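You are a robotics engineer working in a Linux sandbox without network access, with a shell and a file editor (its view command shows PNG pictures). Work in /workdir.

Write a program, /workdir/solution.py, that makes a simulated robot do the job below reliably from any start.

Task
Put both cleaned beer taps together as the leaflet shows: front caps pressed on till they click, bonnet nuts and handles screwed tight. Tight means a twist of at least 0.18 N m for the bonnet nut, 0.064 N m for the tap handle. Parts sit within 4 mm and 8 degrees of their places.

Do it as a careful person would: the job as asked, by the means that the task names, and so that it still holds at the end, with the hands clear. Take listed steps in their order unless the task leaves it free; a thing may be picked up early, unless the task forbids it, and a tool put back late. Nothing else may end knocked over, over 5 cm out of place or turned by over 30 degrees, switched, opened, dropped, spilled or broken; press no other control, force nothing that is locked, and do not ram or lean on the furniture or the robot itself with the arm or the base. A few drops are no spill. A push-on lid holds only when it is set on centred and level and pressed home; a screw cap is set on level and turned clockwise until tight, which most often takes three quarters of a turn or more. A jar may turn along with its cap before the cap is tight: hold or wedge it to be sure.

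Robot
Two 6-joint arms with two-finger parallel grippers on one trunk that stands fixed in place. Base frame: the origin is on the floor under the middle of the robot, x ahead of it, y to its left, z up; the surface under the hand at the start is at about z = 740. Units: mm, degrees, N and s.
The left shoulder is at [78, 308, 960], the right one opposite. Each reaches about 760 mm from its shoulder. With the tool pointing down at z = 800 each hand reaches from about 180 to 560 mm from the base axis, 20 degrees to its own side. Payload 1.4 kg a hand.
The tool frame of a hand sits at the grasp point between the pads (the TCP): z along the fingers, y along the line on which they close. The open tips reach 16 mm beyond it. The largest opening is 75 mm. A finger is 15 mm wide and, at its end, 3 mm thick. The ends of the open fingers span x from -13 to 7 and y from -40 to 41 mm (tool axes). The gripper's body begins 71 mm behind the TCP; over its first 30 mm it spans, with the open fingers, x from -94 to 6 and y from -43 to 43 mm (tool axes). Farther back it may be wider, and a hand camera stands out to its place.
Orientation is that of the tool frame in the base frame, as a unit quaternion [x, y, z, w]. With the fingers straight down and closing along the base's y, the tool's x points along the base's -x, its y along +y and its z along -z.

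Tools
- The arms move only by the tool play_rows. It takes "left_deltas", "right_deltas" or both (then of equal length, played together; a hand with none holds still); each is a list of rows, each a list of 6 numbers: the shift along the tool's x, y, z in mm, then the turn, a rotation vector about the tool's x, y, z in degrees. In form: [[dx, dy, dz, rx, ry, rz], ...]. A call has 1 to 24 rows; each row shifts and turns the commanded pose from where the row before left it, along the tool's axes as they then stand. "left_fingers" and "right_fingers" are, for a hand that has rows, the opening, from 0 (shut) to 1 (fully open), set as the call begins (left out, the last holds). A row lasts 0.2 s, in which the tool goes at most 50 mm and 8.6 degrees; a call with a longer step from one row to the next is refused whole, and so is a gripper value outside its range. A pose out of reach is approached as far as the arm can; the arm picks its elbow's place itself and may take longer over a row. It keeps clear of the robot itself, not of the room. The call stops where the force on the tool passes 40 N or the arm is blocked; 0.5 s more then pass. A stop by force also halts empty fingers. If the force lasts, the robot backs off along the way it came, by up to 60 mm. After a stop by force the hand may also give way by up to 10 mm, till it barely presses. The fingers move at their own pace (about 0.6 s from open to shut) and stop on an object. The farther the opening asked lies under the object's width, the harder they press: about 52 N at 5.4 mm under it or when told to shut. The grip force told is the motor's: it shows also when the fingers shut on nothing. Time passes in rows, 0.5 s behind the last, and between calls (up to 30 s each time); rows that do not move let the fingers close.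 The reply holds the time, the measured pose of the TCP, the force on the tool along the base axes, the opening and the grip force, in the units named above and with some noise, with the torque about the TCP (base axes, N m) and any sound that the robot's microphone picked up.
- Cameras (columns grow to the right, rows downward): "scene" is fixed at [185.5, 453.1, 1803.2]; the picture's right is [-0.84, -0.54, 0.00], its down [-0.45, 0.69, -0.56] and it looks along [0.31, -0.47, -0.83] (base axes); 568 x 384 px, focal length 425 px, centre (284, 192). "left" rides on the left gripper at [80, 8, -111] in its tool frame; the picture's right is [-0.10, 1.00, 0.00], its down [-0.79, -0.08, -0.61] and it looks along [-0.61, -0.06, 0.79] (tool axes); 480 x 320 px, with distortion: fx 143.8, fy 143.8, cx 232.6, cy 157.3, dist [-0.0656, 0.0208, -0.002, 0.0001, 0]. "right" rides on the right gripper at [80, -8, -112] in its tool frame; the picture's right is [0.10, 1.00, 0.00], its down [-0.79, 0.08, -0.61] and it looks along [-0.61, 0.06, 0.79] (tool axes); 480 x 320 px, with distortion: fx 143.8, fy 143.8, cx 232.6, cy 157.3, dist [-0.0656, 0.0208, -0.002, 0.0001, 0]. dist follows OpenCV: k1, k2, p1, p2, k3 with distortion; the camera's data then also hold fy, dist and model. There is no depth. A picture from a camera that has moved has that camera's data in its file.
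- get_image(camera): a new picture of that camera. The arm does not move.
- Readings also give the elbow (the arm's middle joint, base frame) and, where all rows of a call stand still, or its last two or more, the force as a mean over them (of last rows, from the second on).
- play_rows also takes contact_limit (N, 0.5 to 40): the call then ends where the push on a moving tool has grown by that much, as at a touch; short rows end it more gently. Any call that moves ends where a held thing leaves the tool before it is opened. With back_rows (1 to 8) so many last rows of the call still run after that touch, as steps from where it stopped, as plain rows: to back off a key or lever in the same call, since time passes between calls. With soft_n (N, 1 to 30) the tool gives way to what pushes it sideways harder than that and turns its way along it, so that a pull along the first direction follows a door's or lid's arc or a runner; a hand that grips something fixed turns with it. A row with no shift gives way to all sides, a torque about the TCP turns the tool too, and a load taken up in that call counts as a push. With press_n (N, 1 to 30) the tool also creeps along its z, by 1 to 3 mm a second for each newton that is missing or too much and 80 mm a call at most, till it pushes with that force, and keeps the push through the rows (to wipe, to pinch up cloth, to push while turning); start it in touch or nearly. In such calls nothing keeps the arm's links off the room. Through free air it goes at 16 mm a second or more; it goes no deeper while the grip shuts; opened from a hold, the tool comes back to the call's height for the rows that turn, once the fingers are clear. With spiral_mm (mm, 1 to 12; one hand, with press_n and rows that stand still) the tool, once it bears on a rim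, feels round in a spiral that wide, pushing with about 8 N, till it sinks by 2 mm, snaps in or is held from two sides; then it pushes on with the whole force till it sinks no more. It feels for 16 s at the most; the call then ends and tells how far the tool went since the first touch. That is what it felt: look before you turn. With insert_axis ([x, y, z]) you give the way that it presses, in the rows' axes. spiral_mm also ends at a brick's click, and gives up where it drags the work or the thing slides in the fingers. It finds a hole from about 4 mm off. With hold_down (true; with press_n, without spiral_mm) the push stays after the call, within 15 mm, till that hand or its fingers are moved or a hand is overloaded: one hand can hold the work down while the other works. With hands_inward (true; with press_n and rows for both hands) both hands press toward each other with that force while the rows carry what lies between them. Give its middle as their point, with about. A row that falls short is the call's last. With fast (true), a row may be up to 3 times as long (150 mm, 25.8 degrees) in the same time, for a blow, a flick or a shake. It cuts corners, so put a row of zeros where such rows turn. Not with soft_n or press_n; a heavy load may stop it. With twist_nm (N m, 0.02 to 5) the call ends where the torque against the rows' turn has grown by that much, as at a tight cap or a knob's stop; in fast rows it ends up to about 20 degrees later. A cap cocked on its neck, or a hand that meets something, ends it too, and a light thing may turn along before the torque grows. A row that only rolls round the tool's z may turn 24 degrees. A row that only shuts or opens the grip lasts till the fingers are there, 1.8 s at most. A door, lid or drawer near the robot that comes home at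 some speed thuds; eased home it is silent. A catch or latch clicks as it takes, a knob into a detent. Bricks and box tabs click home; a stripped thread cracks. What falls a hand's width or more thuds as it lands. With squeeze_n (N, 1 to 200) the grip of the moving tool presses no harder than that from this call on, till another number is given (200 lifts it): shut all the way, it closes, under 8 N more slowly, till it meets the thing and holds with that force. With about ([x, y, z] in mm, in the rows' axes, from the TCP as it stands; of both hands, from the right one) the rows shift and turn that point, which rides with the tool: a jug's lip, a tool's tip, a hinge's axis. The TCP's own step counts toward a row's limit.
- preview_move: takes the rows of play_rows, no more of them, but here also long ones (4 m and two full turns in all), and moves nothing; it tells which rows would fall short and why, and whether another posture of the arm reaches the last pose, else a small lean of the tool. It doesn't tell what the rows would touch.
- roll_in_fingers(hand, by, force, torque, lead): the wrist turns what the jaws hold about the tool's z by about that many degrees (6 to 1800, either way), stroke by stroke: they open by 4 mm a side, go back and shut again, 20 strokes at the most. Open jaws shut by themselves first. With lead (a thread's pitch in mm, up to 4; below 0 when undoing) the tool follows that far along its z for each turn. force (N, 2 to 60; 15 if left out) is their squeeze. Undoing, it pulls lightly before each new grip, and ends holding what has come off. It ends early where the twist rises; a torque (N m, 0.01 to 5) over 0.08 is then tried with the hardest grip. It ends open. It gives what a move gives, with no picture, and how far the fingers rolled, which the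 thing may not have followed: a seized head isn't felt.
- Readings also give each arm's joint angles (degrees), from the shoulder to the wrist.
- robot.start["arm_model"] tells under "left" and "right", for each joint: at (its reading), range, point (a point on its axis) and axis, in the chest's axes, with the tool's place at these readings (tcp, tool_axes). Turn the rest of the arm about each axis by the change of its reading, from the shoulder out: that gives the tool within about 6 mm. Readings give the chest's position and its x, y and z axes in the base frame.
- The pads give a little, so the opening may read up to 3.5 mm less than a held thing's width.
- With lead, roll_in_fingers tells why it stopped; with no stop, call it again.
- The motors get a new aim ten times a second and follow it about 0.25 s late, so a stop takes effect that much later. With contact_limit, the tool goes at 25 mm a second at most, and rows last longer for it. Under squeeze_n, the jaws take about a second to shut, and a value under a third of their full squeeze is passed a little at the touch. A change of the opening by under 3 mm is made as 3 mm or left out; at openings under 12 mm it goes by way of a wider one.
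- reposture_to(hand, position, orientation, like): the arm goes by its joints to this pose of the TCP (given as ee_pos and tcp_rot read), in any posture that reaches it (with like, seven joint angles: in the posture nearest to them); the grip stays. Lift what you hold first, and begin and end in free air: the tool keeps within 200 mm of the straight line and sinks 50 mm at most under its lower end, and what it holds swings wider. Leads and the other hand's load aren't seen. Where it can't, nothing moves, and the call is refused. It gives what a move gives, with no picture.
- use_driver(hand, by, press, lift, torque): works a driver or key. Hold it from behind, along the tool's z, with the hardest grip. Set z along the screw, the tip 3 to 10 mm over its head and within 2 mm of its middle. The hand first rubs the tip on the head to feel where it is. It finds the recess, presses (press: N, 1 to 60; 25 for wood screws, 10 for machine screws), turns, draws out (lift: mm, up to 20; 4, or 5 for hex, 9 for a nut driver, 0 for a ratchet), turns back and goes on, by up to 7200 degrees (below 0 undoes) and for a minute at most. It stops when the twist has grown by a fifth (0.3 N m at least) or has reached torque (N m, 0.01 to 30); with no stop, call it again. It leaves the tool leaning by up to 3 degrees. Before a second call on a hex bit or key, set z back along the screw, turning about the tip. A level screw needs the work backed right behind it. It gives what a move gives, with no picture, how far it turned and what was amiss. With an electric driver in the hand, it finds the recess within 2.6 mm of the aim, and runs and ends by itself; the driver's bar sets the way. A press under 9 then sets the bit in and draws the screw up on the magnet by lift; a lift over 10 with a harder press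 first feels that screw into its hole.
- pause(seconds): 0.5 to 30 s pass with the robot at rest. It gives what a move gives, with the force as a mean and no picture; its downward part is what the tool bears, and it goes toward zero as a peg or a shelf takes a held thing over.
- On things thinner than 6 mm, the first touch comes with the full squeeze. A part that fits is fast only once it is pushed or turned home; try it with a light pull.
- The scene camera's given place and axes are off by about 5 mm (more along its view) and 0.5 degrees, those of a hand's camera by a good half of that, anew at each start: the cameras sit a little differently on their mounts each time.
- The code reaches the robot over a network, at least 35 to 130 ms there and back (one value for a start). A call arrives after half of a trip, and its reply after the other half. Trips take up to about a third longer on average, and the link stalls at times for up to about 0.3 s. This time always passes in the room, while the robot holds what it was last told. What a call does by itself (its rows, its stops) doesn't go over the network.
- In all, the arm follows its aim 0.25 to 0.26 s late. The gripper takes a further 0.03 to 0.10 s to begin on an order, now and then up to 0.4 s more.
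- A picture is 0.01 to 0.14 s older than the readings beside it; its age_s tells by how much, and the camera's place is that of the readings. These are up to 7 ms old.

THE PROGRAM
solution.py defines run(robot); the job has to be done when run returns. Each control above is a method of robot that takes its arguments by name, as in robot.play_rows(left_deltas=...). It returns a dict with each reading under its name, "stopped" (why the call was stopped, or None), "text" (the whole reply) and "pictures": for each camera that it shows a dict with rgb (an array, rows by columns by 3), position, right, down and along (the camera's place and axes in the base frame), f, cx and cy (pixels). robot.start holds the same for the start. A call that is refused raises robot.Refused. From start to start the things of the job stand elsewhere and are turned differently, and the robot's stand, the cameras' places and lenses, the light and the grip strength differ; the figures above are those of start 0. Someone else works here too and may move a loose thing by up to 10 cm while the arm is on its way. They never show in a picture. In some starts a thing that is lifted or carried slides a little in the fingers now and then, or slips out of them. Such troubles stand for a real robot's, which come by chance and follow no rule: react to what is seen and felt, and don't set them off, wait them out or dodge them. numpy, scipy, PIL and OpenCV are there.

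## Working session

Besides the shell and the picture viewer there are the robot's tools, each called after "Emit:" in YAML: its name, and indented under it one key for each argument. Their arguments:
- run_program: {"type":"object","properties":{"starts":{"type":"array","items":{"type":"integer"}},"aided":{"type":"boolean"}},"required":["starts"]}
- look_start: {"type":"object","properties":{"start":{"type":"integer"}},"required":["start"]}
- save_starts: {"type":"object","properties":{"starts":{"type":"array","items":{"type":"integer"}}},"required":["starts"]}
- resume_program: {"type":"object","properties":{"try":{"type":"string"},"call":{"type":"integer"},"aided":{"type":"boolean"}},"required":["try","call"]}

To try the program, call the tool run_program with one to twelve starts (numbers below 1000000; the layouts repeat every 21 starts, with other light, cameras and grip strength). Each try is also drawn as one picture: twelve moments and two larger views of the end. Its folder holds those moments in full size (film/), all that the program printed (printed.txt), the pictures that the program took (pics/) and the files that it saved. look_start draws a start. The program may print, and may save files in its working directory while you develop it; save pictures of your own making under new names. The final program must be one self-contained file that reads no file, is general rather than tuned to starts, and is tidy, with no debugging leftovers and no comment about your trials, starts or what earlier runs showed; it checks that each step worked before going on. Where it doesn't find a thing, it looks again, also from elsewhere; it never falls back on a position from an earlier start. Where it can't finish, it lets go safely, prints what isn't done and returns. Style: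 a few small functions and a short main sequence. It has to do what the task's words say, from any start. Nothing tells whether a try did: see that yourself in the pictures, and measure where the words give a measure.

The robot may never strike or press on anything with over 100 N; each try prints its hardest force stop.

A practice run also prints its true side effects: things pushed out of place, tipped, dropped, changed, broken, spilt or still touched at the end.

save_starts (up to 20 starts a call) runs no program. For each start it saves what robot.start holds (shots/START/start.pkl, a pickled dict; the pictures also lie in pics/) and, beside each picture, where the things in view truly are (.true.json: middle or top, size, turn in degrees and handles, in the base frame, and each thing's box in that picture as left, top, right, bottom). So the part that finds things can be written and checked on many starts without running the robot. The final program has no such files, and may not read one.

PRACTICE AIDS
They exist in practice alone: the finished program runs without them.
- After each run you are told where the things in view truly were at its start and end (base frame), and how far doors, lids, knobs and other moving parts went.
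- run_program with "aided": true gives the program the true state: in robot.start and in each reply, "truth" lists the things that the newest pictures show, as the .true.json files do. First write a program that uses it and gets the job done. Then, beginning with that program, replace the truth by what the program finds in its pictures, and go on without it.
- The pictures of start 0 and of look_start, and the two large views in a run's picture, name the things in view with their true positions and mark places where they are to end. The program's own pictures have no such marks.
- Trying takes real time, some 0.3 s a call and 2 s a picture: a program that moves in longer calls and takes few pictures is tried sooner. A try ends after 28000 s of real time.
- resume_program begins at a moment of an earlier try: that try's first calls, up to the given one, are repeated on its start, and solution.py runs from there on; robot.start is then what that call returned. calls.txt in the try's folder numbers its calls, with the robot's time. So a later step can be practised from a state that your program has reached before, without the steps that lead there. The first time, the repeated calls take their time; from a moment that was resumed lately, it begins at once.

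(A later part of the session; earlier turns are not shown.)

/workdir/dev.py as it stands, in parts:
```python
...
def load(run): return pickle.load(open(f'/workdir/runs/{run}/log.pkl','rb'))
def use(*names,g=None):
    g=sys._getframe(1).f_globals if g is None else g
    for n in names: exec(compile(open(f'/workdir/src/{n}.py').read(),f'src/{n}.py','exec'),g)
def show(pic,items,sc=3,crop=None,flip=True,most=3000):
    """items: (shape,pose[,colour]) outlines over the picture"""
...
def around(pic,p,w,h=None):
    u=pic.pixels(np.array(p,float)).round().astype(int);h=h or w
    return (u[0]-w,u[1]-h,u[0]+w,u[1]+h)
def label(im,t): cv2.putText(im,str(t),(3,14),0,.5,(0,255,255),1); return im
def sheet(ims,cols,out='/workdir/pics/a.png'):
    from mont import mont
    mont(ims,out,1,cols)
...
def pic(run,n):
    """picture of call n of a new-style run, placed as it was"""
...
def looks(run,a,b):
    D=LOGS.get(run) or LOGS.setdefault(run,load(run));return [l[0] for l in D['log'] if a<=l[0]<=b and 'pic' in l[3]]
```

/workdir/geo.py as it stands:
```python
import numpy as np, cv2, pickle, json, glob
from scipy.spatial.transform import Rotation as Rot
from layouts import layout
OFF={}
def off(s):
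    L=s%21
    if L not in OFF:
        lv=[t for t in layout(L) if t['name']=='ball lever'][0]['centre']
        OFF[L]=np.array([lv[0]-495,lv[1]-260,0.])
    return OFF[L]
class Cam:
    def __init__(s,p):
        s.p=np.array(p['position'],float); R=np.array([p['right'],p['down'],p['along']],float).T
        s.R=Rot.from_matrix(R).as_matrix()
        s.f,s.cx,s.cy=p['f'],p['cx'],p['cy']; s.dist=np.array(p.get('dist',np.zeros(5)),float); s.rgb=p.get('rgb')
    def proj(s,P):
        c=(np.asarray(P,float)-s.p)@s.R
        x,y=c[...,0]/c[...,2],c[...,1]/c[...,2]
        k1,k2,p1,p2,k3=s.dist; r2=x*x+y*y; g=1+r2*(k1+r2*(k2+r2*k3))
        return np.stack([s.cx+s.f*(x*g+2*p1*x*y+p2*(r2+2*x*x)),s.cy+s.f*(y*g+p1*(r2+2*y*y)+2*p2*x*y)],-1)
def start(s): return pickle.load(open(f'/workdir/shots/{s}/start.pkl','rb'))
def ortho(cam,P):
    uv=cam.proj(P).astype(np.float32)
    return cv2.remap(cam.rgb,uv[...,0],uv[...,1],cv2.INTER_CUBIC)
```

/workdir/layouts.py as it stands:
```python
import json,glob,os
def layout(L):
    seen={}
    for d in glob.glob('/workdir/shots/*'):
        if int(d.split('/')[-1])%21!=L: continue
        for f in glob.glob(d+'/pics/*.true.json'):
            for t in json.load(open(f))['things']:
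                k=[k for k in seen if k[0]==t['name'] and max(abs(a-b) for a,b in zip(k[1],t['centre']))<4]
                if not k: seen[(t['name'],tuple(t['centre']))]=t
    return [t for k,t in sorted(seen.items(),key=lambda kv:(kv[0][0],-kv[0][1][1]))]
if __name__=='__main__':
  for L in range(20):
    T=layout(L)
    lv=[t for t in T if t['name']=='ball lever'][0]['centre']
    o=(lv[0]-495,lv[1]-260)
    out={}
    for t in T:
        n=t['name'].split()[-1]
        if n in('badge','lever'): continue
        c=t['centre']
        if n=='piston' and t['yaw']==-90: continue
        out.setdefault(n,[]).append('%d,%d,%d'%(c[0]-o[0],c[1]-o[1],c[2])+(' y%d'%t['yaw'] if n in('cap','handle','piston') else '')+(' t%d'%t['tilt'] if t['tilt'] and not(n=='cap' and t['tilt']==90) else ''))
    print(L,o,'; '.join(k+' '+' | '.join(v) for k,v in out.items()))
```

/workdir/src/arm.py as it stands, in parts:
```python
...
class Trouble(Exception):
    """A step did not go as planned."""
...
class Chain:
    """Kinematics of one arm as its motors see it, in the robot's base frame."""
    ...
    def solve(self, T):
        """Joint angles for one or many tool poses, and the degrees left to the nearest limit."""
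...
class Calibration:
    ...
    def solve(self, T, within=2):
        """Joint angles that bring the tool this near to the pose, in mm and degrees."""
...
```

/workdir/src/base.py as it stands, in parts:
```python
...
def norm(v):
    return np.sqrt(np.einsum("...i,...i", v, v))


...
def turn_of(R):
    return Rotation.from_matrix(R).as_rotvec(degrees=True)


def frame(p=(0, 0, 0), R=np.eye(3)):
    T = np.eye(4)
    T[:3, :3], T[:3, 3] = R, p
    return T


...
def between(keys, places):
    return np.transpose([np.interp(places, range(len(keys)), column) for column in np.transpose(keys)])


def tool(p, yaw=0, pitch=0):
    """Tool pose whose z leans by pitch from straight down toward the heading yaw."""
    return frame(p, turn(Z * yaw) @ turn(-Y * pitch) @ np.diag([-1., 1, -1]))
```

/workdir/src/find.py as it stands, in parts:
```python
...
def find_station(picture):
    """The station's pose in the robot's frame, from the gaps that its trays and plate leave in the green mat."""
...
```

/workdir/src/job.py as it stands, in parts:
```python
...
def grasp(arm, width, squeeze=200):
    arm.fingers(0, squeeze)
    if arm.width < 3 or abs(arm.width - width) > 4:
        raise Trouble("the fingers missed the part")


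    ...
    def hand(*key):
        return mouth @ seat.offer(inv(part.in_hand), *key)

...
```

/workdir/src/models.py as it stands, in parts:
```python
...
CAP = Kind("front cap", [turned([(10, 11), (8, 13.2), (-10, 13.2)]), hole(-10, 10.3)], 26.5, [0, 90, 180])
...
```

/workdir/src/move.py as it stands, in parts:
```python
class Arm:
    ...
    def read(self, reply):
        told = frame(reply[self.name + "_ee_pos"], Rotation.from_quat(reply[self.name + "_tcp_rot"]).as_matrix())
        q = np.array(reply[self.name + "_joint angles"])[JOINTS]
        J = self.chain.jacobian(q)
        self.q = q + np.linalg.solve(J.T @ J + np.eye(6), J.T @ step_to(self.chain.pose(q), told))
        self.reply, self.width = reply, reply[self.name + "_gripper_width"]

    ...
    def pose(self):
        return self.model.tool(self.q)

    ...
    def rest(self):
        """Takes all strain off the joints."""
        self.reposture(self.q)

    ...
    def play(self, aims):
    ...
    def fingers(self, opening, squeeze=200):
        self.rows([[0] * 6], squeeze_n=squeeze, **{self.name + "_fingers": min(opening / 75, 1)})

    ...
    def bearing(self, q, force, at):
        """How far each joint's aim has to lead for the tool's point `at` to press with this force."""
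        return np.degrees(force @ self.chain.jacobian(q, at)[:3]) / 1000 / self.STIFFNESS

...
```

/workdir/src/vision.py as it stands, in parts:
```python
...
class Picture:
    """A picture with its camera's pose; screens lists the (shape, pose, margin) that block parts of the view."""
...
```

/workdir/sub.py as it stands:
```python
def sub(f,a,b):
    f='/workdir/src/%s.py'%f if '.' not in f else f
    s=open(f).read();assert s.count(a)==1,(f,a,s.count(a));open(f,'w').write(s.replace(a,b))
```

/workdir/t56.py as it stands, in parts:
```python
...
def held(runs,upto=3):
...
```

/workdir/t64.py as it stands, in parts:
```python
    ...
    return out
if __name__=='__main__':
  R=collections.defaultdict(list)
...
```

```bash
cd /workdir && export OMP_NUM_THREADS=1 OPENBLAS_NUM_THREADS=1 && sed -n 70,140p dev.py && cat > t72.py <<'E'
from dev import *
use('base','vision','models','arm','move','find')
import geo
for s in range(0,20):
    st=pickle.load(open(f'shots/{s}/start.pkl','rb'))
    S=find_station(Picture(st['pictures']['scene']))
    out=[]
    for side,name in((1,'left'),(-1,'right')):
        c=Chain(st,name)
        for T in (S@tool((-230,side*400,220),0,30),S@tool((-290,side*510,260),side*30,10),tool((270,side*480,1000),side*30,10)):
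            q,m=c.solve(T);out.append(f'{m:.0f}')
    print(s,S[:2,3].round(),turn_of(S[:3,:3])[2].round(),out)
print(c.limits,q)
E
python3 t72.py
```

```text
    for p in P: p.screens.append((g['STATION'],np.eye(4),-1))
    D=load(run);O=D['notes'][0][2];T={}
    for r in [D['start']]+[l[2] for l in D['log']]:
        for t in r.get('truth',[]):
            if t['name'] in g['KINDS']: T[t['name'],tuple(np.round(t['centre'],-1))]=(g['KINDS'][t['name']],g['true_pose'](t,O))
    return P,list(T.values())
def nears(run):
    """[(kind, true pose, pictures)]"""
    g=sys._getframe(1).f_globals;P=pics(run,'near',g=g);D=load(run);O=D['notes'][0][2];out={}
    K={k.name:k for k in g['KINDS'].values()}
    for n,p in zip([n for n in D['notes'] if n[1]=='target'],P):
        p.screens.append((g['STATION'],np.eye(4),-1))
        T=[g['true_pose'](t,O) for t in p.truth if g['KINDS'].get(t['name']) is K[n[2]]]
        T=[t for t in T if np.linalg.norm(t[:3,3]-n[3][:3,3])<5]
        if T: out.setdefault((n[2],tuple(n[3][:3,3])),(K[n[2]],T[0],[]))[2].append(p)
    return list(out.values())
R28=['028_start%d'%s for s in (64,66,67,69,70,71,72,75,78,79,81,82)]
def pic(run,n):
    """picture of call n of a new-style run, placed as it was"""
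    g=sys._getframe(1).f_globals;D=LOGS.get(run) or LOGS.setdefault(run,load(run))
    e=[l for l in D['log'] if l[0]<=n and 'pic' in l[3]][-1];name,pose,tl,w,sup,parts=e[3]['pic'];n0=D['log'][0][0]-1
    F=sorted(glob.glob(f'/workdir/runs/{run}/pics/*.png'),key=lambda f:int(f.split('/')[-1].split('_')[0]));G=[l[0] for l in D['log'] if l[1]=='get_image']
    f=F[G.index(e[0])-len(G)];assert name in f.split('/')[-1],(f,name);s=json.load(open(f[:-3]+'json'));s['rgb']=cv2.imread(f)[...,::-1]
    p=g['Picture'](s);p.pose=pose;p.tool=tl;p.width=w;p.n=e[0];p.truth=e[3].get('truth');K={k.name:k for k in g.values() if type(k).__name__=='Kind'}
    p.parts=[(K[a],T,at) for a,T,at in parts];p.at=[(k,T) for k,T,at in p.parts if at]
    p.screens=[(g['gripper'](round(w)),tl,1),(g['STATION'],np.eye(4),-1)]+[(k.shape,T,0) for k,T,at in p.parts if not at]
    return p
LOGS={}
def looks(run,a,b):
    D=LOGS.get(run) or LOGS.setdefault(run,load(run));return [l[0] for l in D['log'] if a<=l[0]<=b and 'pic' in l[3]]
0 [ 564. -107.] 0.0 ['47', '17', '17', '41', '10', '17']
1 [490.  47.] -0.0 ['38', '16', '17', '38', '15', '17']
2 [494. -49.] -0.0 ['39', '16', '17', '38', '16', '17']
3 [476. -10.] -0.0 ['36', '16', '17', '36', '16', '17']
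4 [503.  41.] -0.0 ['40', '16', '17', '40', '16', '17']
5 [511. -51.] 0.0 ['41', '16', '17', '40', '15', '17']
6 [550.  -4.] 0.0 ['45', '17', '17', '45', '16', '17']
7 [ 553. -102.] 0.0 ['46', '16', '17', '41', '11', '17']
8 [498. -13.] -1.0 ['40', '16', '17', '38', '16', '17']
9 [501. -96.] -0.0 ['40', '14', '17', '38', '13', '17']
10 [558. -15.] -0.0 ['46', '17', '17', '45', '16', '17']
11 [502. -46.] 0.0 ['40', '16', '17', '39', '16', '17']
12 [508. -49.] -0.0 ['41', '16', '17', '40', '16', '17']
13 [514.  12.] 1.0 ['41', '16', '17', '42', '17', '17']
14 [505. -36.] 0.0 ['40', '16', '17', '40', '16', '17']
15 [553.   7.] 1.0 ['45', '17', '17', '45', '17', '17']
16 [491. -54.] 0.0 ['38', '15', '17', '38', '15', '17']
17 [ 549. -152.] 0.0 ['45', '15', '17', '38', '5', '17']
18 [495.  55.] 0.0 ['38', '15', '17', '39', '15', '17']
19 [509.   9.] 0.0 ['40', '16', '17', '41', '16', '17']
[[-148.  -88.    2.  -88.    2. -118.]
 [ 173.  118.  175.   88.  178.  118.]] [-40.03   1.49  97.61  71.06  88.27  -9.91]
```

```bash
cd /workdir && export OMP_NUM_THREADS=1 OPENBLAS_NUM_THREADS=1 && cat > t72.py <<'E'
from dev import *
use('base','vision','models','arm','move','find')
st=pickle.load(open(f'shots/0/start.pkl','rb'))
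for x,y in((564,-152),(564,-200),(470,60),(470,100),(590,0),(450,-160)):
    S=frame((x,y,740));out=[]
    for side,name in((1,'left'),(-1,'right')):
        c=Chain(st,name)
        for T in (S@tool((-230,side*400,220),0,30),S@tool((-290,side*510,260),side*30,10),S@tool((-280,side*510,250),side*30,25)):
            q,m=c.solve(T);out.append(f'{m:.0f}')
    print(x,y,out,q)
E
python3 t72.py
```

```text
564 -152 ['46', '16', '31', '37', '3', '25'] [-60.25  22.39  75.94  59.74  77.7  -27.88]
564 -200 ['46', '15', '28', '32', '-12', '16'] [-63.34  33.94  58.57  66.22  76.56 -30.83]
470 60 ['35', '15', '31', '35', '14', '27'] [-52.32 -29.16 124.54  61.29  80.76 -20.43]
470 100 ['35', '13', '30', '35', '12', '24'] [-42.31 -36.33 127.72  64.12  84.82 -11.21]
590 0 ['46', '16', '36', '46', '16', '36'] [-40.98  -1.34 104.49  52.26  85.37 -10.  ]
450 -160 ['31', '6', '16', '31', '8', '26'] [-76.66  15.43  84.85  61.98  72.1  -43.86]
```

```bash
cd /workdir && python3 - <<'E'
from sub import sub
sub('move','tool((-290, side * 510, 260), side * 30, 10)','tool((-280, side * 510, 250), side * 30, 25)')
E
grep -n "pop" runs/030*/dev.txt runs/029*/dev.txt | cut -c1-150; for f in $(grep -l "pop" runs/030*/dev.txt); do echo $f; grep -B6 -A6 "pop" $f | cut -c1-170; done
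```

```text
runs/030_start111/dev.txt:187:1238 1940s    ! play_rows None heard: pop
runs/030_start124/dev.txt:96:727 1149s    ! reposture_to None heard: pop
runs/030_start111/dev.txt
1186 1870s   picked [-127.3 -277.3 24.0] T[-126 -277 54]y-87t90 Gerr [0.5 -0.2 -0.7 -0.1 -0.7 0.0]
1197 1881s   aim [0.6 -0.3 -0.6 -0.1 0.7 -0.3] 0.58 [-41.9 -58.2 101.8] T[-42 -59 101]y-86t84 y-1p40r-0
1199 1890s    out from [-38.9 -61.1 96.1]
1231 1924s   aim [-1.8 0.2 0.4 0.8 0.7 0.1] 0.50 [-44.3 -57.9 104.3] T[-45 -59 104]y-86t84 y1p40r1
1234 1933s   in [0.5 0.7 0.1]
1237 1938s    ! play_rows None heard: snap
1238 1940s    ! play_rows None heard: pop
1240 1941s    ! play_rows None heard: snap
1242 1944s   check T[-32 -58 100]y-90t90 0.48 [-0.2 0.3 -0.2]
1242 1944s #13 put_on right ball lever
1242 1944s   plan 3.8 right w8 y19p44r-1
1256 1960s   grasp 6.7 [-60.1 -240.3 69.3]
1259 1963s   picked [-61.1 -240.6 48.0] T[-58 -240 77]y-90t0 Gerr [0.0 0.0 -0.7 0.1 -0.3 -0.0]
runs/030_start124/dev.txt
697 1105s   plan 4.4 right w26.5 y12p41r3
710 1121s   grasp 25.8 [-114.3 -299.8 29.7]
712 1123s   picked [-112.8 -299.4 29.1] T[-111 -299 60]y-81t91 Gerr [1.0 0.0 -0.2 0.2 -0.0 0.3]
720 1133s   aim [-0.8 0.7 0.0 0.1 -0.1 0.4] 0.53 [-43.2 -57.4 102.2] T[-44 -58 102]y-89t85 y1p37r0
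722 1142s   in [0.0 -0.8 0.1]
725 1147s    ! play_rows None heard: snap
727 1149s    ! reposture_to None heard: pop
728 1150s    ! play_rows None heard: snap
730 1152s   check T[-32 -58 99]y-90t90 0.55 [0.0 0.1 -0.2]
730 1152s #13 put_on right ball lever
730 1152s   plan 3.8 right w8 y22p46r2
747 1173s   grasp 6.7 [-63.0 -241.8 71.0]
750 1176s   picked [-62.0 -241.1 48.7] T[-58 -241 78]y-90t2 Gerr [-0.8 0.0 1.5 -0.3 -0.8 -0.0]
```

```bash
cd /workdir && python3 - <<'E'
from dev import *
for run,a,b in(('030_start111',1233,1242),('030_start124',721,730),('030_start113',None,None)):
    D=load(run)
    if a is None:
        n=[l[0] for l in D['log'] if 'snap' in l[3].get('text','')][1];a,b=n-4,n+4
    print(run)
    for n,name,kw,r in D['log']:
        if a<=n<=b and name!='get_image':
            print(n,name,np.array(r['right_ee_pos'])-D['O'],r['right_ft_force'],r['right_gripper_width'],[l for l in r['text'].splitlines() if 'heard' in l],[ (np.array(t['centre'])-D['O'],t.get('tilt')) for t in r.get('truth',[]) if t['name']=='front cap' and abs(t['centre'][1]-D['O'][1]+58)<5])
E
```

```text
030_start111
1233 play_rows [-35.7 -63.6 105.2] [3.7, 3.5, 0.5] 25.6 [] [(array([-35., -58., 100.]), 85)]
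1234 play_rows [-34.8 -62.8 103.8] [-2.8, -0.4, -1.0] 25.6 [] [(array([-33., -58., 100.]), 88)]
1235 play_rows [-31.6 -63.9 104.9] [-12.1, -0.3, -1.1] 25.6 [] [(array([-33., -58., 100.]), 88)]
1236 play_rows [-31.3 -64.3 104.7] [-13.7, 0.0, 2.0] 25.6 [] [(array([-33., -58., 100.]), 88)]
1237 play_rows [-30.1 -64.5 104.1] [-18.2, 0.3, 5.6] 25.6 ['heard: snap'] [(array([-32., -58., 100.]), 90)]
1238 play_rows [-34.  -62.5 103.2] [-2.0, -0.7, 1.0] 25.6 ['heard: pop'] [(array([-32., -58., 100.]), 90)]
1239 reposture_to [-33.9 -62.7 103.2] [-2.0, -0.6, -0.3] 25.6 [] [(array([-32., -58., 100.]), 90)]
1240 play_rows [-34.  -62.7 103.1] [-0.5, 0.2, -0.9] 37.6 ['heard: snap'] [(array([-32., -58., 100.]), 90)]
1241 play_rows [-61.7 -62.  130.5] [0.7, 1.5, -0.1] 37.6 [] [(array([-32., -58., 100.]), 90)]
030_start124
721 play_rows [-37.5 -60.5 108.1] [2.4, 2.1, 1.1] 25.8 [] [(array([-35., -58., 100.]), 85)]
722 play_rows [-37.  -60.4 106.9] [-1.1, 0.1, -0.3] 25.8 [] [(array([-33., -58., 100.]), 88)]
723 play_rows [-33.4 -61.6 108.2] [-11.6, 0.2, 0.3] 25.8 [] [(array([-33., -58., 100.]), 88)]
724 play_rows [-33.2 -61.9 107.8] [-14.0, -0.5, 1.6] 25.8 [] [(array([-33., -59., 100.]), 88)]
725 play_rows [-32.2 -62.2 107.2] [-18.5, -1.1, 6.2] 25.8 ['heard: snap'] [(array([-32., -58., 100.]), 89)]
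726 play_rows [-36.2 -59.7 106.8] [-1.9, -1.4, 0.4] 25.8 [] [(array([-32., -58., 100.]), 89)]
727 reposture_to [-36.2 -60.2 106.7] [-0.5, 0.7, 0.0] 25.8 ['heard: pop'] [(array([-32., -58., 100.]), 89)]
728 play_rows [-36.1 -60.2 106.8] [-0.1, 0.2, -0.6] 37.8 ['heard: snap'] [(array([-32., -58.,  99.]), 90)]
729 play_rows [-61.8 -59.8 137.1] [-1.4, -1.3, -1.4] 37.8 [] [(array([-32., -58.,  99.]), 90)]
030_start113
828 play_rows [-41.9 -48.4 123.6] [-14.0, -1.8, 2.2] 25.2 [] [(array([-33., -58., 100.]), 89)]
829 play_rows [-41.4 -49.  122.6] [-16.4, -0.9, 5.6] 25.2 [] [(array([-33., -58., 100.]), 89)]
830 play_rows [-41.2 -49.9 121.7] [-18.6, 0.2, 9.3] 25.2 [] [(array([-33., -58., 100.]), 89)]
831 play_rows [-41.1 -50.2 120.7] [-22.2, -1.0, 14.3] 25.2 [] [(array([-33., -58., 100.]), 89)]
832 play_rows [-40.2 -51.1 120. ] [-24.5, 0.0, 17.6] 25.2 ['heard: snap'] [(array([-32., -58., 100.]), 90)]
833 play_rows [-44.2 -43.9 123.1] [-1.3, -1.3, 2.1] 25.2 [] [(array([-32., -58., 100.]), 90)]
834 reposture_to [-45. -43. 123.] [-1.3, -0.4, 0.9] 25.2 [] [(array([-32., -58., 100.]), 90)]
835 play_rows [-44.7 -43.4 123.1] [-0.3, 0.2, -1.5] 37.1 [] [(array([-32., -58., 100.]), 90)]
836 play_rows [-71.5 -42.9 151.5] [1.2, 0.5, -0.3] 37.1 [] [(array([-32., -58., 100.]), 90)]
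```

```bash
cd /workdir && python3 - <<'E'
from sub import sub
sub('move','''        self.snapped |= "snap" in self.reply["text"]
''','''        snap, pop = map(self.reply["text"].rfind, ("snap", "pop"))
        self.snapped = self.snapped if snap == pop else snap > pop
''')
sub('job','''    """Presses harder and harder until the cap clicks; the soft wrist passes on a hard push only along the hand."""
    q, tip, along = arm.q, arm.held.in_hand[:3, 3], arm.pose[:3, 2]
    arm.snapped, force = False, np.zeros(3)
    for push in range(13, 36, 3):
        last, force = force, 11 * X + (push - 11) * along / along[0]
        arm.play([q + arm.bearing(q, f, tip) for f in between([last, force], (.3, .7, 1, 1, 1))])
        if arm.snapped:
            break
    arm.play([q + arm.bearing(q, f, tip) for f in np.linspace(force, 0, 6)])
    if not arm.snapped:
        raise Trouble("the front cap does not click")
''','''    """Presses harder and harder until the cap clicks and stays on; the soft wrist passes on a hard push only along the hand."""
    q, tip, along = arm.q, arm.held.in_hand[:3, 3], arm.pose[:3, 2]
    arm.snapped, force = False, np.zeros(3)
    for push in range(13, 36, 3):
        last, force = force, 11 * X + (push - 11) * along / along[0]
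        arm.play([q + arm.bearing(q, f, tip) for f in between([last, force], (.3, .7, 1, 1, 1))])
        if arm.snapped:
            arm.play([q + arm.bearing(q, f, tip) for f in np.linspace(force, 0, 6)])
            arm.rest()
            arm.fingers(CAP.width + 4)
            if arm.snapped:
                return
            grasp(arm, CAP.width)
    raise Trouble("the front cap does not click")
''')
E
python3 - <<'E'
import re,ast
from dev import *
for s in (105,107,110,115,118,119,121,122):
    D=load(f'032_start{s}');L=open(f'runs/032_start{s}/dev.txt').read().splitlines()
    sv=[l for l in L if ' survey ' in l][-1]
    found=[(m[0],np.array(m[1].split(),float),m[2]) for m in re.findall(r'(\w+)\[([^\]]*)\]([\d.]+)',sv)]
    print('==',s,len(found))
    for l in L:
        if 'NEAR' in l:
            n=int(l.split()[3]);t=ast.literal_eval(l[l.index('{'):]);c=np.array(t['centre'])-D['O']
            f=min(found,key=lambda f:np.linalg.norm(f[1]-c))
            print('  ',n,l.split()[0],t['name'],c,round(t['yaw']),round(t.get('tilt',0)),'|',f[0],round(np.linalg.norm(f[1]-c)),f[2])
E
```

```text
== 105 16
   181 189 valve piston [-133.  334.   15.] -130 0 | piston 1 0.63
   189 195 ball lever [-60. 360.  48.] -90 0 | lever 1 0.44
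   195 201 beer badge [ 12. 260.  47.] -90 0 | badge 1 0.68
   201 208 valve piston [-130. -241.   28.] -90 10 | piston 66 0.52
   208 214 ball lever [ -66. -178.   10.] -19 80 | lever 1 0.47
   214 221 water badge [  21. -267.   13.] -109 90 | badge 0 0.63
   221 227 valve piston [-129. -241.   57.] -90 10 | piston 80 0.52
   227 233 valve piston [-155. -185.   99.] -90 7 | piston 92 0.52
   233 239 valve piston [-150. -183.    7.] -106 80 | piston 3 0.52
   239 246 valve piston [-149. -181.    5.] -44 90 | piston 2 0.52
== 107 16
   189 196 valve piston [-130.  184.    5.] 121 90 | piston 2 0.51
   196 203 ball lever [-124.  242.   17.] 112 95 | lever 1 0.48
   203 209 beer badge [  1. 135.  25.] -92 56 | piston 141 0.51
   209 217 valve piston [-129. -240.   28.] -91 4 | piston 32 0.50
   217 223 ball lever [ -60. -240.   48.] -91 0 | lever 0 0.46
   223 229 water badge [  12. -340.   47.] -89 0 | badge 1 0.67
   229 235 valve piston [-128. -240.   58.] -91 4 | piston 52 0.50
   235 241 valve piston [-130. -240.   49.] -91 4 | piston 44 0.50
   241 248 valve piston [-136. -212.   15.] -44 0 | piston 1 0.50
== 110 16
   172 181 valve piston [-158.  221.   15.] 10 90 | piston 1 0.49
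   181 187 ball lever [-128.  169.    7.] 130 95 | piston 60 0.49
   187 187 beer badge [-8. 14. 27.] -92 65 | washer 119 0.66
   187 194 valve piston [-130. -240.   28.] -91 0 | piston 2 0.52
   194 200 ball lever [ -60. -240.   48.] -90 0 | lever 0 0.52
   200 207 water badge [  12. -340.   47.] -90 0 | badge 1 0.67
   207 214 valve piston [-130. -240.   57.] -91 0 | piston 28 0.52
   214 220 valve piston [-132. -240.   49.] -91 1 | piston 20 0.52
   220 226 valve piston [-132. -240.   27.] -91 0 | piston 2 0.52
== 115 16
   176 184 valve piston [-169.   99.    5.] -72 180 | piston 1 0.53
   184 190 ball lever [-57. 223.  17.] 0 95 | nut 50 0.48
   190 196 beer badge [ -6. 254.  43.] 90 146 | nut 67 0.48
   196 203 valve piston [-133. -240.   27.] -91 0 | piston 1 0.54
   203 209 ball lever [ -16. -232.   17.] 48 95 | lever 19 0.42
   209 216 water badge [  10. -340.   48.] -90 4 | badge 0 0.71
   216 222 valve piston [-129. -242.   59.] -91 10 | piston 31 0.54
   222 228 valve piston [-134. -242.   48.] -91 10 | piston 20 0.54
== 118 16
   179 187 valve piston [-132.  359.   27.] -90 0 | piston 1 0.62
   187 193 ball lever [-60. 360.  48.] -90 0 | lever 1 0.55
   193 200 beer badge [ 69. 254.  10.] -89 102 | badge 1 0.66
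   200 208 valve piston [-130. -240.   28.] -91 0 | piston 76 0.57
   208 214 ball lever [ -65. -178.   10.] -93 80 | lever 2 0.54
   214 222 water badge [-40.  23.   9.] -162 85 | badge 1 0.66
   222 231 valve piston [-129. -240.   58.] -91 0 | piston 90 0.57
   231 237 valve piston [-148. -169.  104.] -90 0 | piston 98 0.57
   237 244 valve piston [-148. -169.    6.] -90 0 | piston 0 0.57
   244 250 valve piston [-148. -169.    5.] -90 0 | piston 1 0.57
== 119 16
   173 181 valve piston [-152.  262.   15.] -89 0 | piston 1 0.61
   181 187 ball lever [-66. 227.  17.] 19 95 | nut 42 0.52
   187 193 beer badge [ -8. 189.  35.] -91 0 | nut 68 0.52
   193 200 valve piston [-130. -241.   28.] -91 0 | cap 74 0.43
   200 206 ball lever [  -2. -245.   17.] -135 95 | lever 3 0.45
   206 212 water badge [ -22. -339.   34.] -91 86 | badge 4 0.51
   212 218 valve piston [-129. -240.   59.] -91 0 | cap 83 0.43
   218 225 valve piston [-132. -241.   49.] -91 1 | cap 78 0.43
   225 231 valve piston [-133. -167.    5.] -128 90 | piston 1 0.52
== 121 16
   191 198 valve piston [-144.  222.   15.] -88 0 | piston 1 0.61
   198 204 ball lever [-72. 250.  17.] 9 95 | nut 32 0.56
   204 210 beer badge [ -4. 217.  29.] -87 58 | nut 45 0.56
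   210 218 valve piston [-129. -240.   27.] -89 0 | piston 1 0.61
   218 224 ball lever [ -61. -240.   48.] -86 0 | lever 1 0.55
   224 231 water badge [  12. -340.   47.] -90 0 | badge 2 0.66
   231 237 valve piston [-128. -240.   58.] -91 3 | piston 30 0.61
   237 244 valve piston [-129. -240.   50.] -91 3 | piston 22 0.61
== 122 16
```

```bash
cd /workdir && export OMP_NUM_THREADS=1 OPENBLAS_NUM_THREADS=1 && cat > t73.py <<'E'
from dev import *
import ast
use('base','vision','models','arm','move','find')
def cases(word):
    out=[]
    for s in (105,107,110,115,118,119,121):
        run=f'032_start{s}';D=load(run);L=open(f'runs/{run}/dev.txt').read().splitlines();seen=[]
        for l in L[::-1]:
            if 'NEAR' in l:
                n=int(l.split()[3]);t=ast.literal_eval(l[l.index('{'):]);c=np.array(t['centre'])-D['O']
                if word not in t['name']: continue
                N=looks(run,n+1,int(l.split()[0]))
                if not N: continue
                P=[pic(run,k) for k in N]
                T=[u for p in P for u in p.truth if u['name']==t['name'] and norm(np.array(u['centre'])-t['centre'])<4]
                if not T or any(norm(c-x)<8 for x in seen): continue
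                seen.append(c);out.append((s,np.array(T[-1]['centre'])-D['O'],T[-1],P))
    return out
if __name__=='__main__':
    ims=[];w=int(sys.argv[2])
    for s,c,t,P in cases(sys.argv[1]):
        if abs(c[1])>235 and abs(c[2]-27.5)<2 and 'piston' in t['name']: continue
        if abs(c[2]-47.5)<1.5 and t.get('tilt',0)<5: continue
        for p in (P+P+P)[:3]:
            ims.append(label(show(p,[],sc=110/w,crop=around(p,c,w)),f"{s} y{t['yaw']:.0f} t{t.get('tilt',0):.0f}"))
    sheet(ims,6);print(len(ims))
E
python3 t73.py piston 34
```

```text
30
```

View /workdir/pics/a.png

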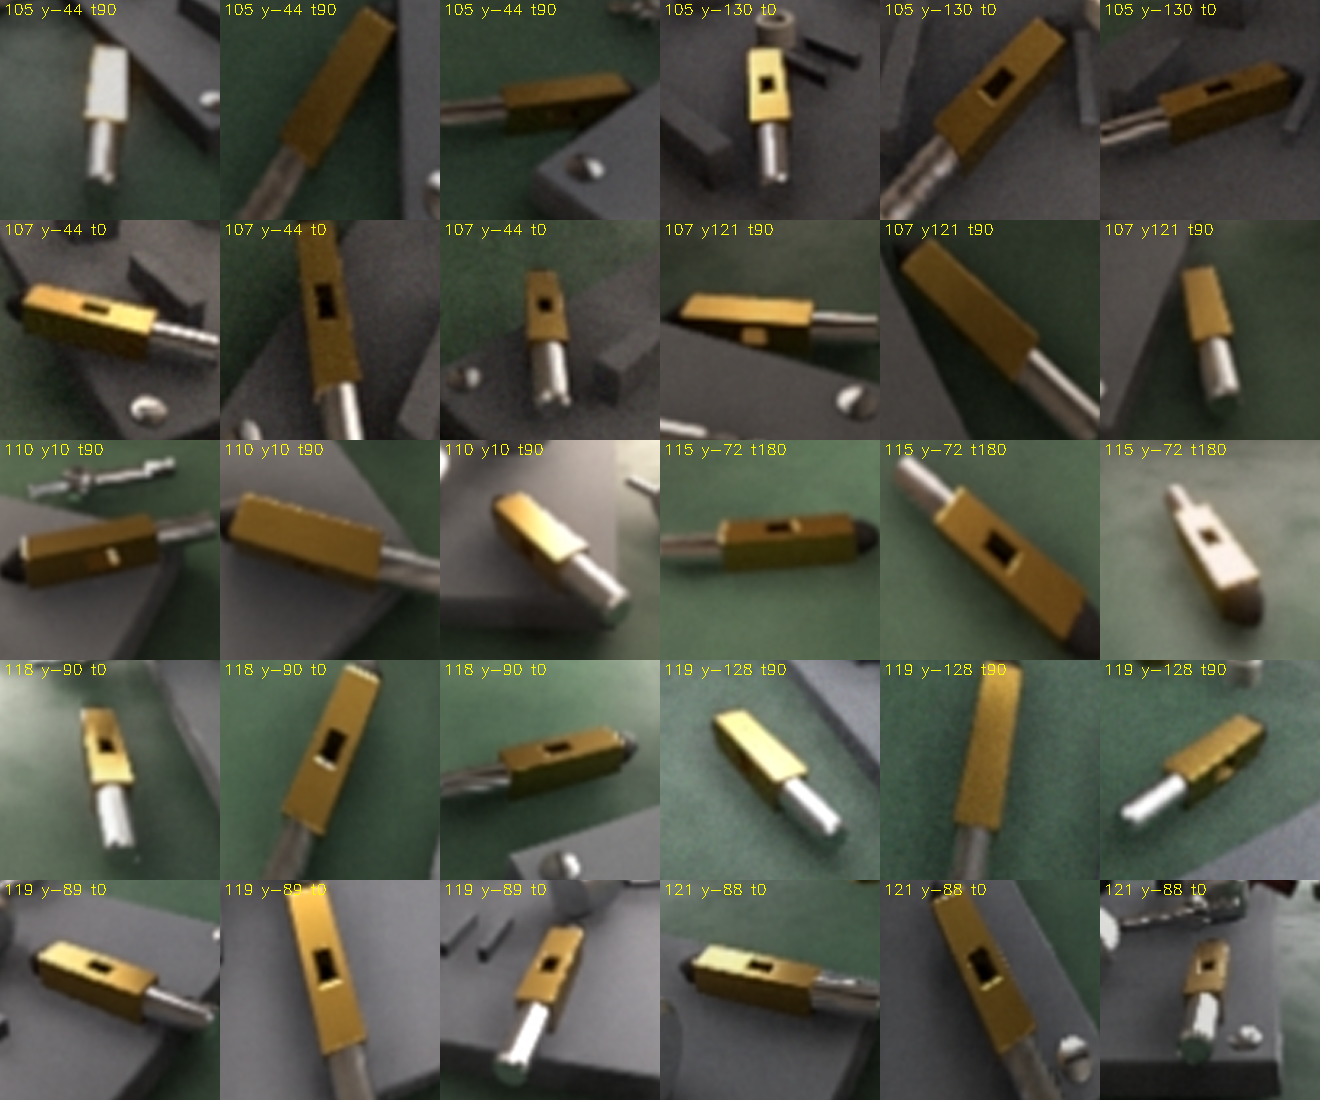

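```bash
cd /workdir && export OMP_NUM_THREADS=1 OPENBLAS_NUM_THREADS=1 && python3 t73.py lever 40 && cp pics/a.png pics/b.png && python3 t73.py badge 60
```

```text
27
21
```

View /workdir/pics/b.png

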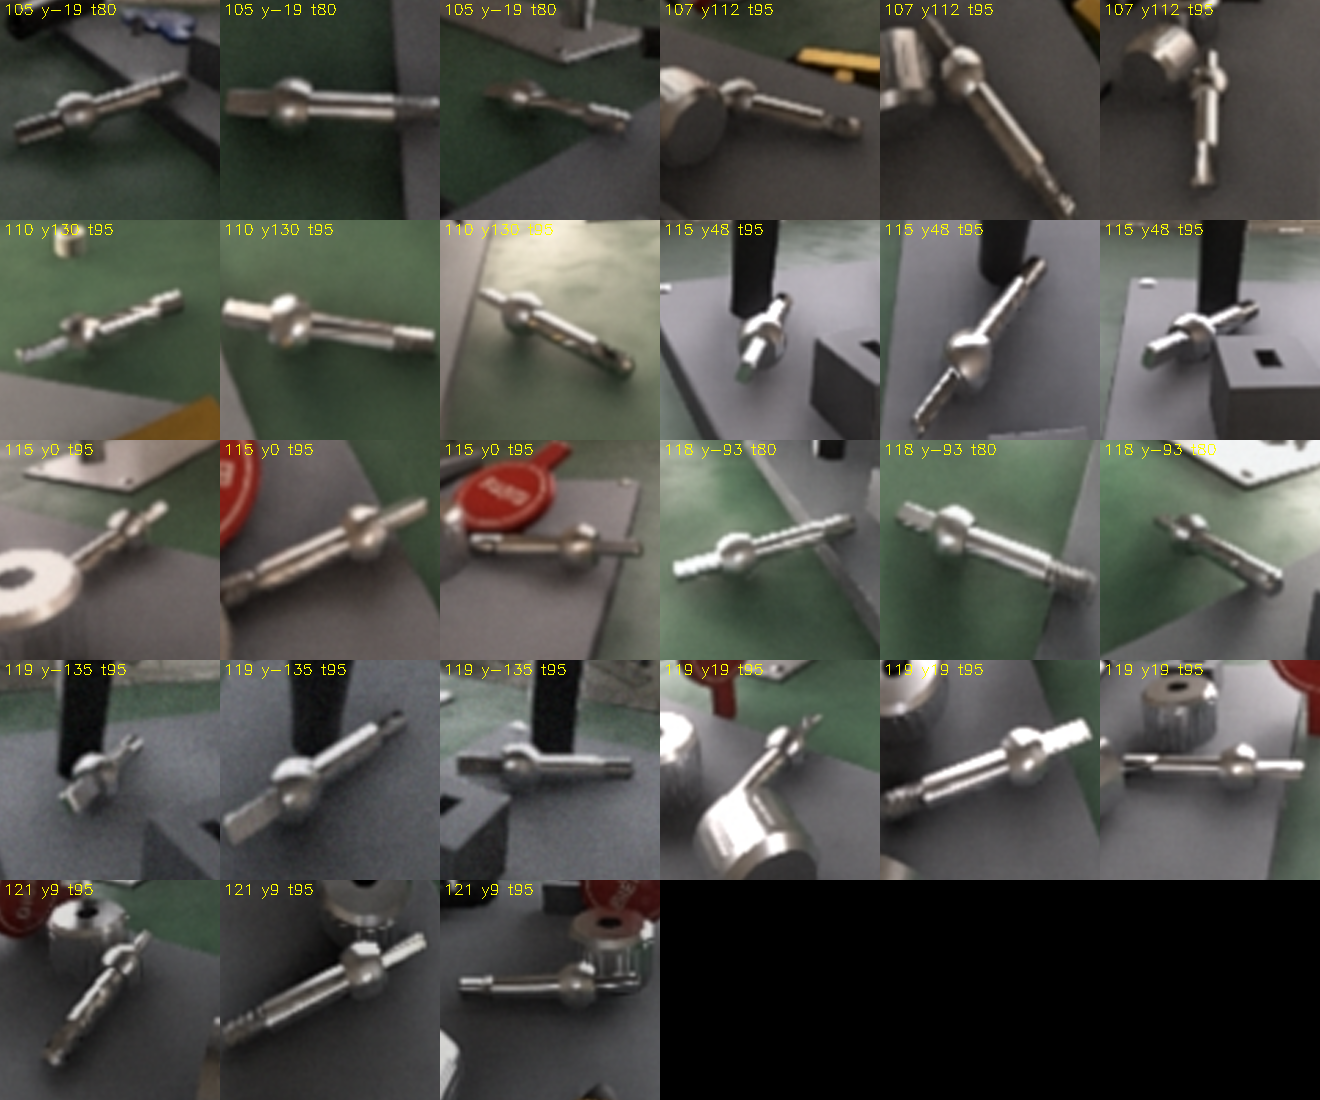

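View /workdir/pics/a.png

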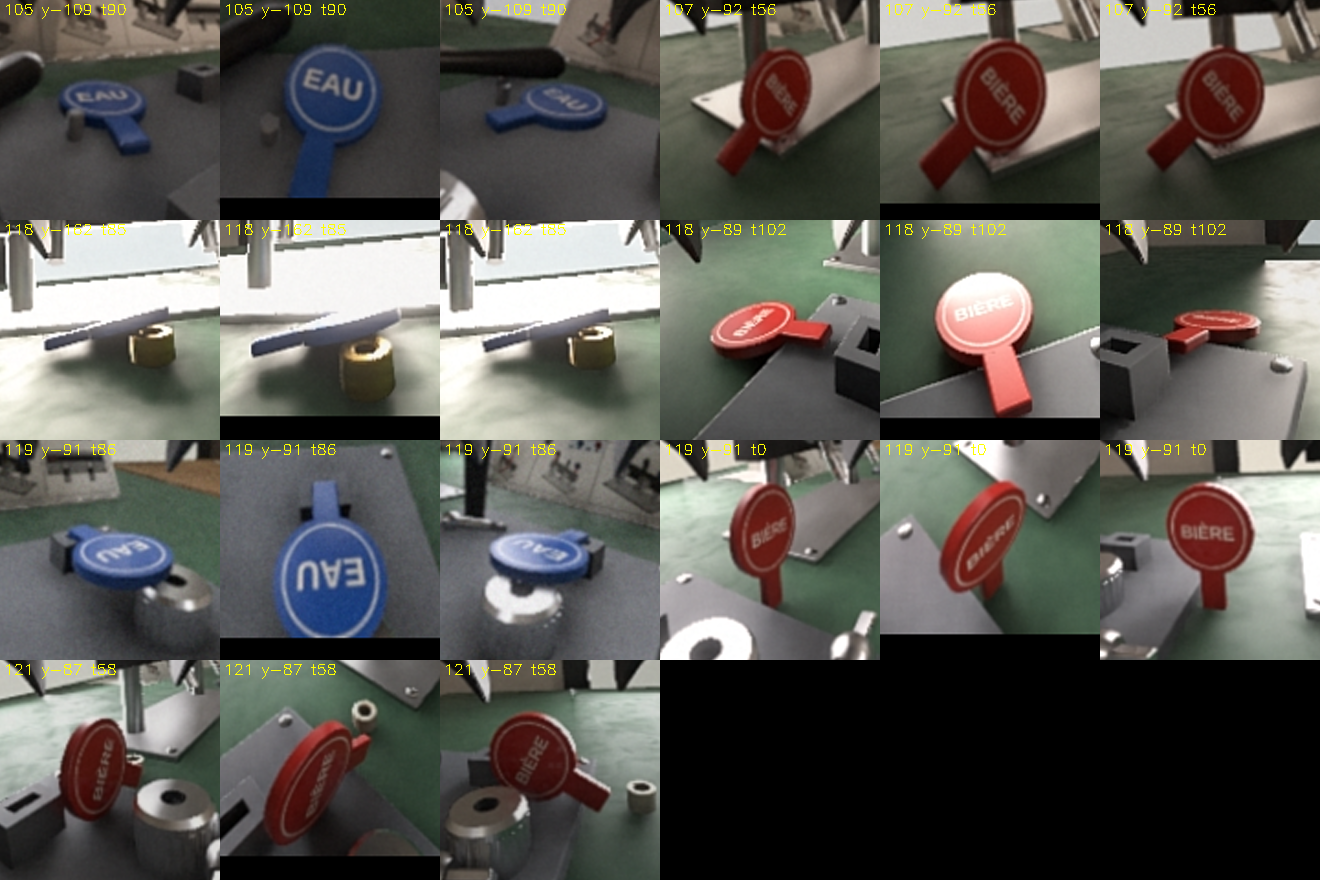

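```bash
cd /workdir && cat t71.py; grep -A12 "put_on .* ball lever" runs/030*/dev.txt | grep -c " aim "; grep -c "put_on .* ball lever" runs/030*/dev.txt | awk -F: '{s+=$2} END{print s}'; cat t29.py | head -40
```

```text
"""t71.py i n RUN..: first survey of each try, again"""
from dev import *
use('base','vision','models','arm','move','find')
KINDS = {'valve piston': PISTON, 'front cap': CAP, 'ball lever': LEVER, 'ball washer': WASHER, 'bonnet nut': NUT, 'brass collar': COLLAR, 'tap handle': HANDLE, 'beer badge': BADGE, 'water badge': BADGE}
for d in sorted(sum([glob.glob(f'runs/{a}_*') for a in sys.argv[3:]],[]))[int(sys.argv[1])::int(sys.argv[2])]:
    run=d[5:];D=load(run);end=int(next(l for l in open(d+'/dev.txt') if ' survey ' in l).split()[0]);P=[pic(run,n) for n in looks(run,0,end)];T={}
    for p in P:
        p.screens=p.screens[:2]
        for t in p.truth or []:
            if t['name'] in KINDS: T[t['name'],tuple(np.round(t['centre'],-1))]=(KINDS[t['name']],t['centre']-D['O'])
    t=time.time();M,parts=find_parts(P,[]);out=[run,f'{time.time()-t:.0f}s',len(T),len(parts)];used=[]
    for k,c in T.values():
        n=min(parts,key=lambda p:norm(p.place-c));e=norm(n.place-c)
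        if e>8: out.append(f'MISSED {k.name} {c.round()}');continue
        used.append(n)
        if n.kind is not k or e>4.5 or n.support<.42: out.append(f'{k.name}>{n.kind.name} d{e:.1f} s{n.support:.2f}')
    print(*out,*[f'F {p.kind.name}{p.place.round()}{p.support:.2f}' for p in parts if p not in used],flush=True)
39
23
"""t29.py THRESHOLD L...: planner on true layouts; a trailing r reverses lying handles and caps"""
from dev import *
use('base','vision','models','arm','move','find','bench','plan','job')
import geo,os
from layouts import layout
def fmt(v, n=1): return '[' + ' '.join(f'{x:.{n}f}' for x in np.ravel(v)) + ']'
def ang(T): return f"y{np.degrees(np.arctan2(T[1,2],T[0,2])):.0f}p{np.degrees(np.arccos(-T[2,2])):.0f}r{np.degrees(np.arcsin(T[2,1])):.0f}{'F' if T[2,0]>0 else ''}"
R27=['027_start%d'%s for s in (45,46,49,50,51,53,54,57,58,61)]
KINDS = {'valve piston': PISTON, 'front cap': CAP, 'ball lever': LEVER, 'ball washer': WASHER, 'bonnet nut': NUT, 'brass collar': COLLAR, 'tap handle': HANDLE}
HIDDEN={4:(66,-171),7:(90,234),8:(151,125),11:(10,421),12:(114,354),16:(13,168)}
Arm.reposture=lambda *a:None
runs={int(r.split('start')[1])%21:r for r in R27+R28}
def walls(L):
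    return pickle.load(open(f'cache/{runs.get(L,runs[9])}.pkl','rb'))[0]
def bench_of(L,rev=False):
    class R: start=pickle.load(open(f'shots/{L}/start.pkl','rb'))
    O=geo.off(L)+(555,-100,740);globals()['find_station']=lambda p:frame(O)
    b=Bench(R());b.walls=walls(L);b.parts=[p for p in b.parts if p.kind in(LEVER,BADGE)]
    for t in layout(L):
        k=KINDS.get(t['name'])
        if k in(None,LEVER): continue
        c=t['centre']-O;yaw=t['yaw']+90;tilt=t['tilt']
        if k is PISTON: tilt=90
        if k is CAP or (k is HANDLE and tilt>45): yaw=(yaw+90)%180-90+180*rev
        if k in RINGS and 10<tilt<80: yaw=t['yaw']
        if k in RINGS and tilt==180: tilt=0
        if tilt==0: yaw=0
        b.parts.append(Part(k,shifted(spin(Z*yaw)@spin(-Y*tilt),c)))
    if L in HIDDEN: b.parts.append(Part(WASHER,frame((*HIDDEN[L],6))))
    for side in(1,-1):
        if not any(p.kind is PISTON and p.place[1]*side>0 for p in b.parts): b.parts.append(Part(*holders(side)[0]))
    return b
def chain(b,p,seat,first=None):
    o=f'{seat.name} {fmt(p.place,0)} {fmt(p.pose[:3,2])}'
    for k in range(4):
        plan=first if first and not k else plan_fetch(b,p,seat)
        if plan.arm is None: o+=' NONE';break
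        g=plan.grip;T=placing(b,plan.arm,p,g.tool,g.hold.width,plan.target)[1]
        o+=f' | {plan.cost:.0f} {plan.arm.name[0]} g{g.cost:.0f} w{g.hold.width} {"" if norm(g.away-Z*30)<1 else fmt(g.away,0)}{ang(plan.pose@g.tool)}>{ang(T@g.tool)}'
        if plan.target is seat: break
```

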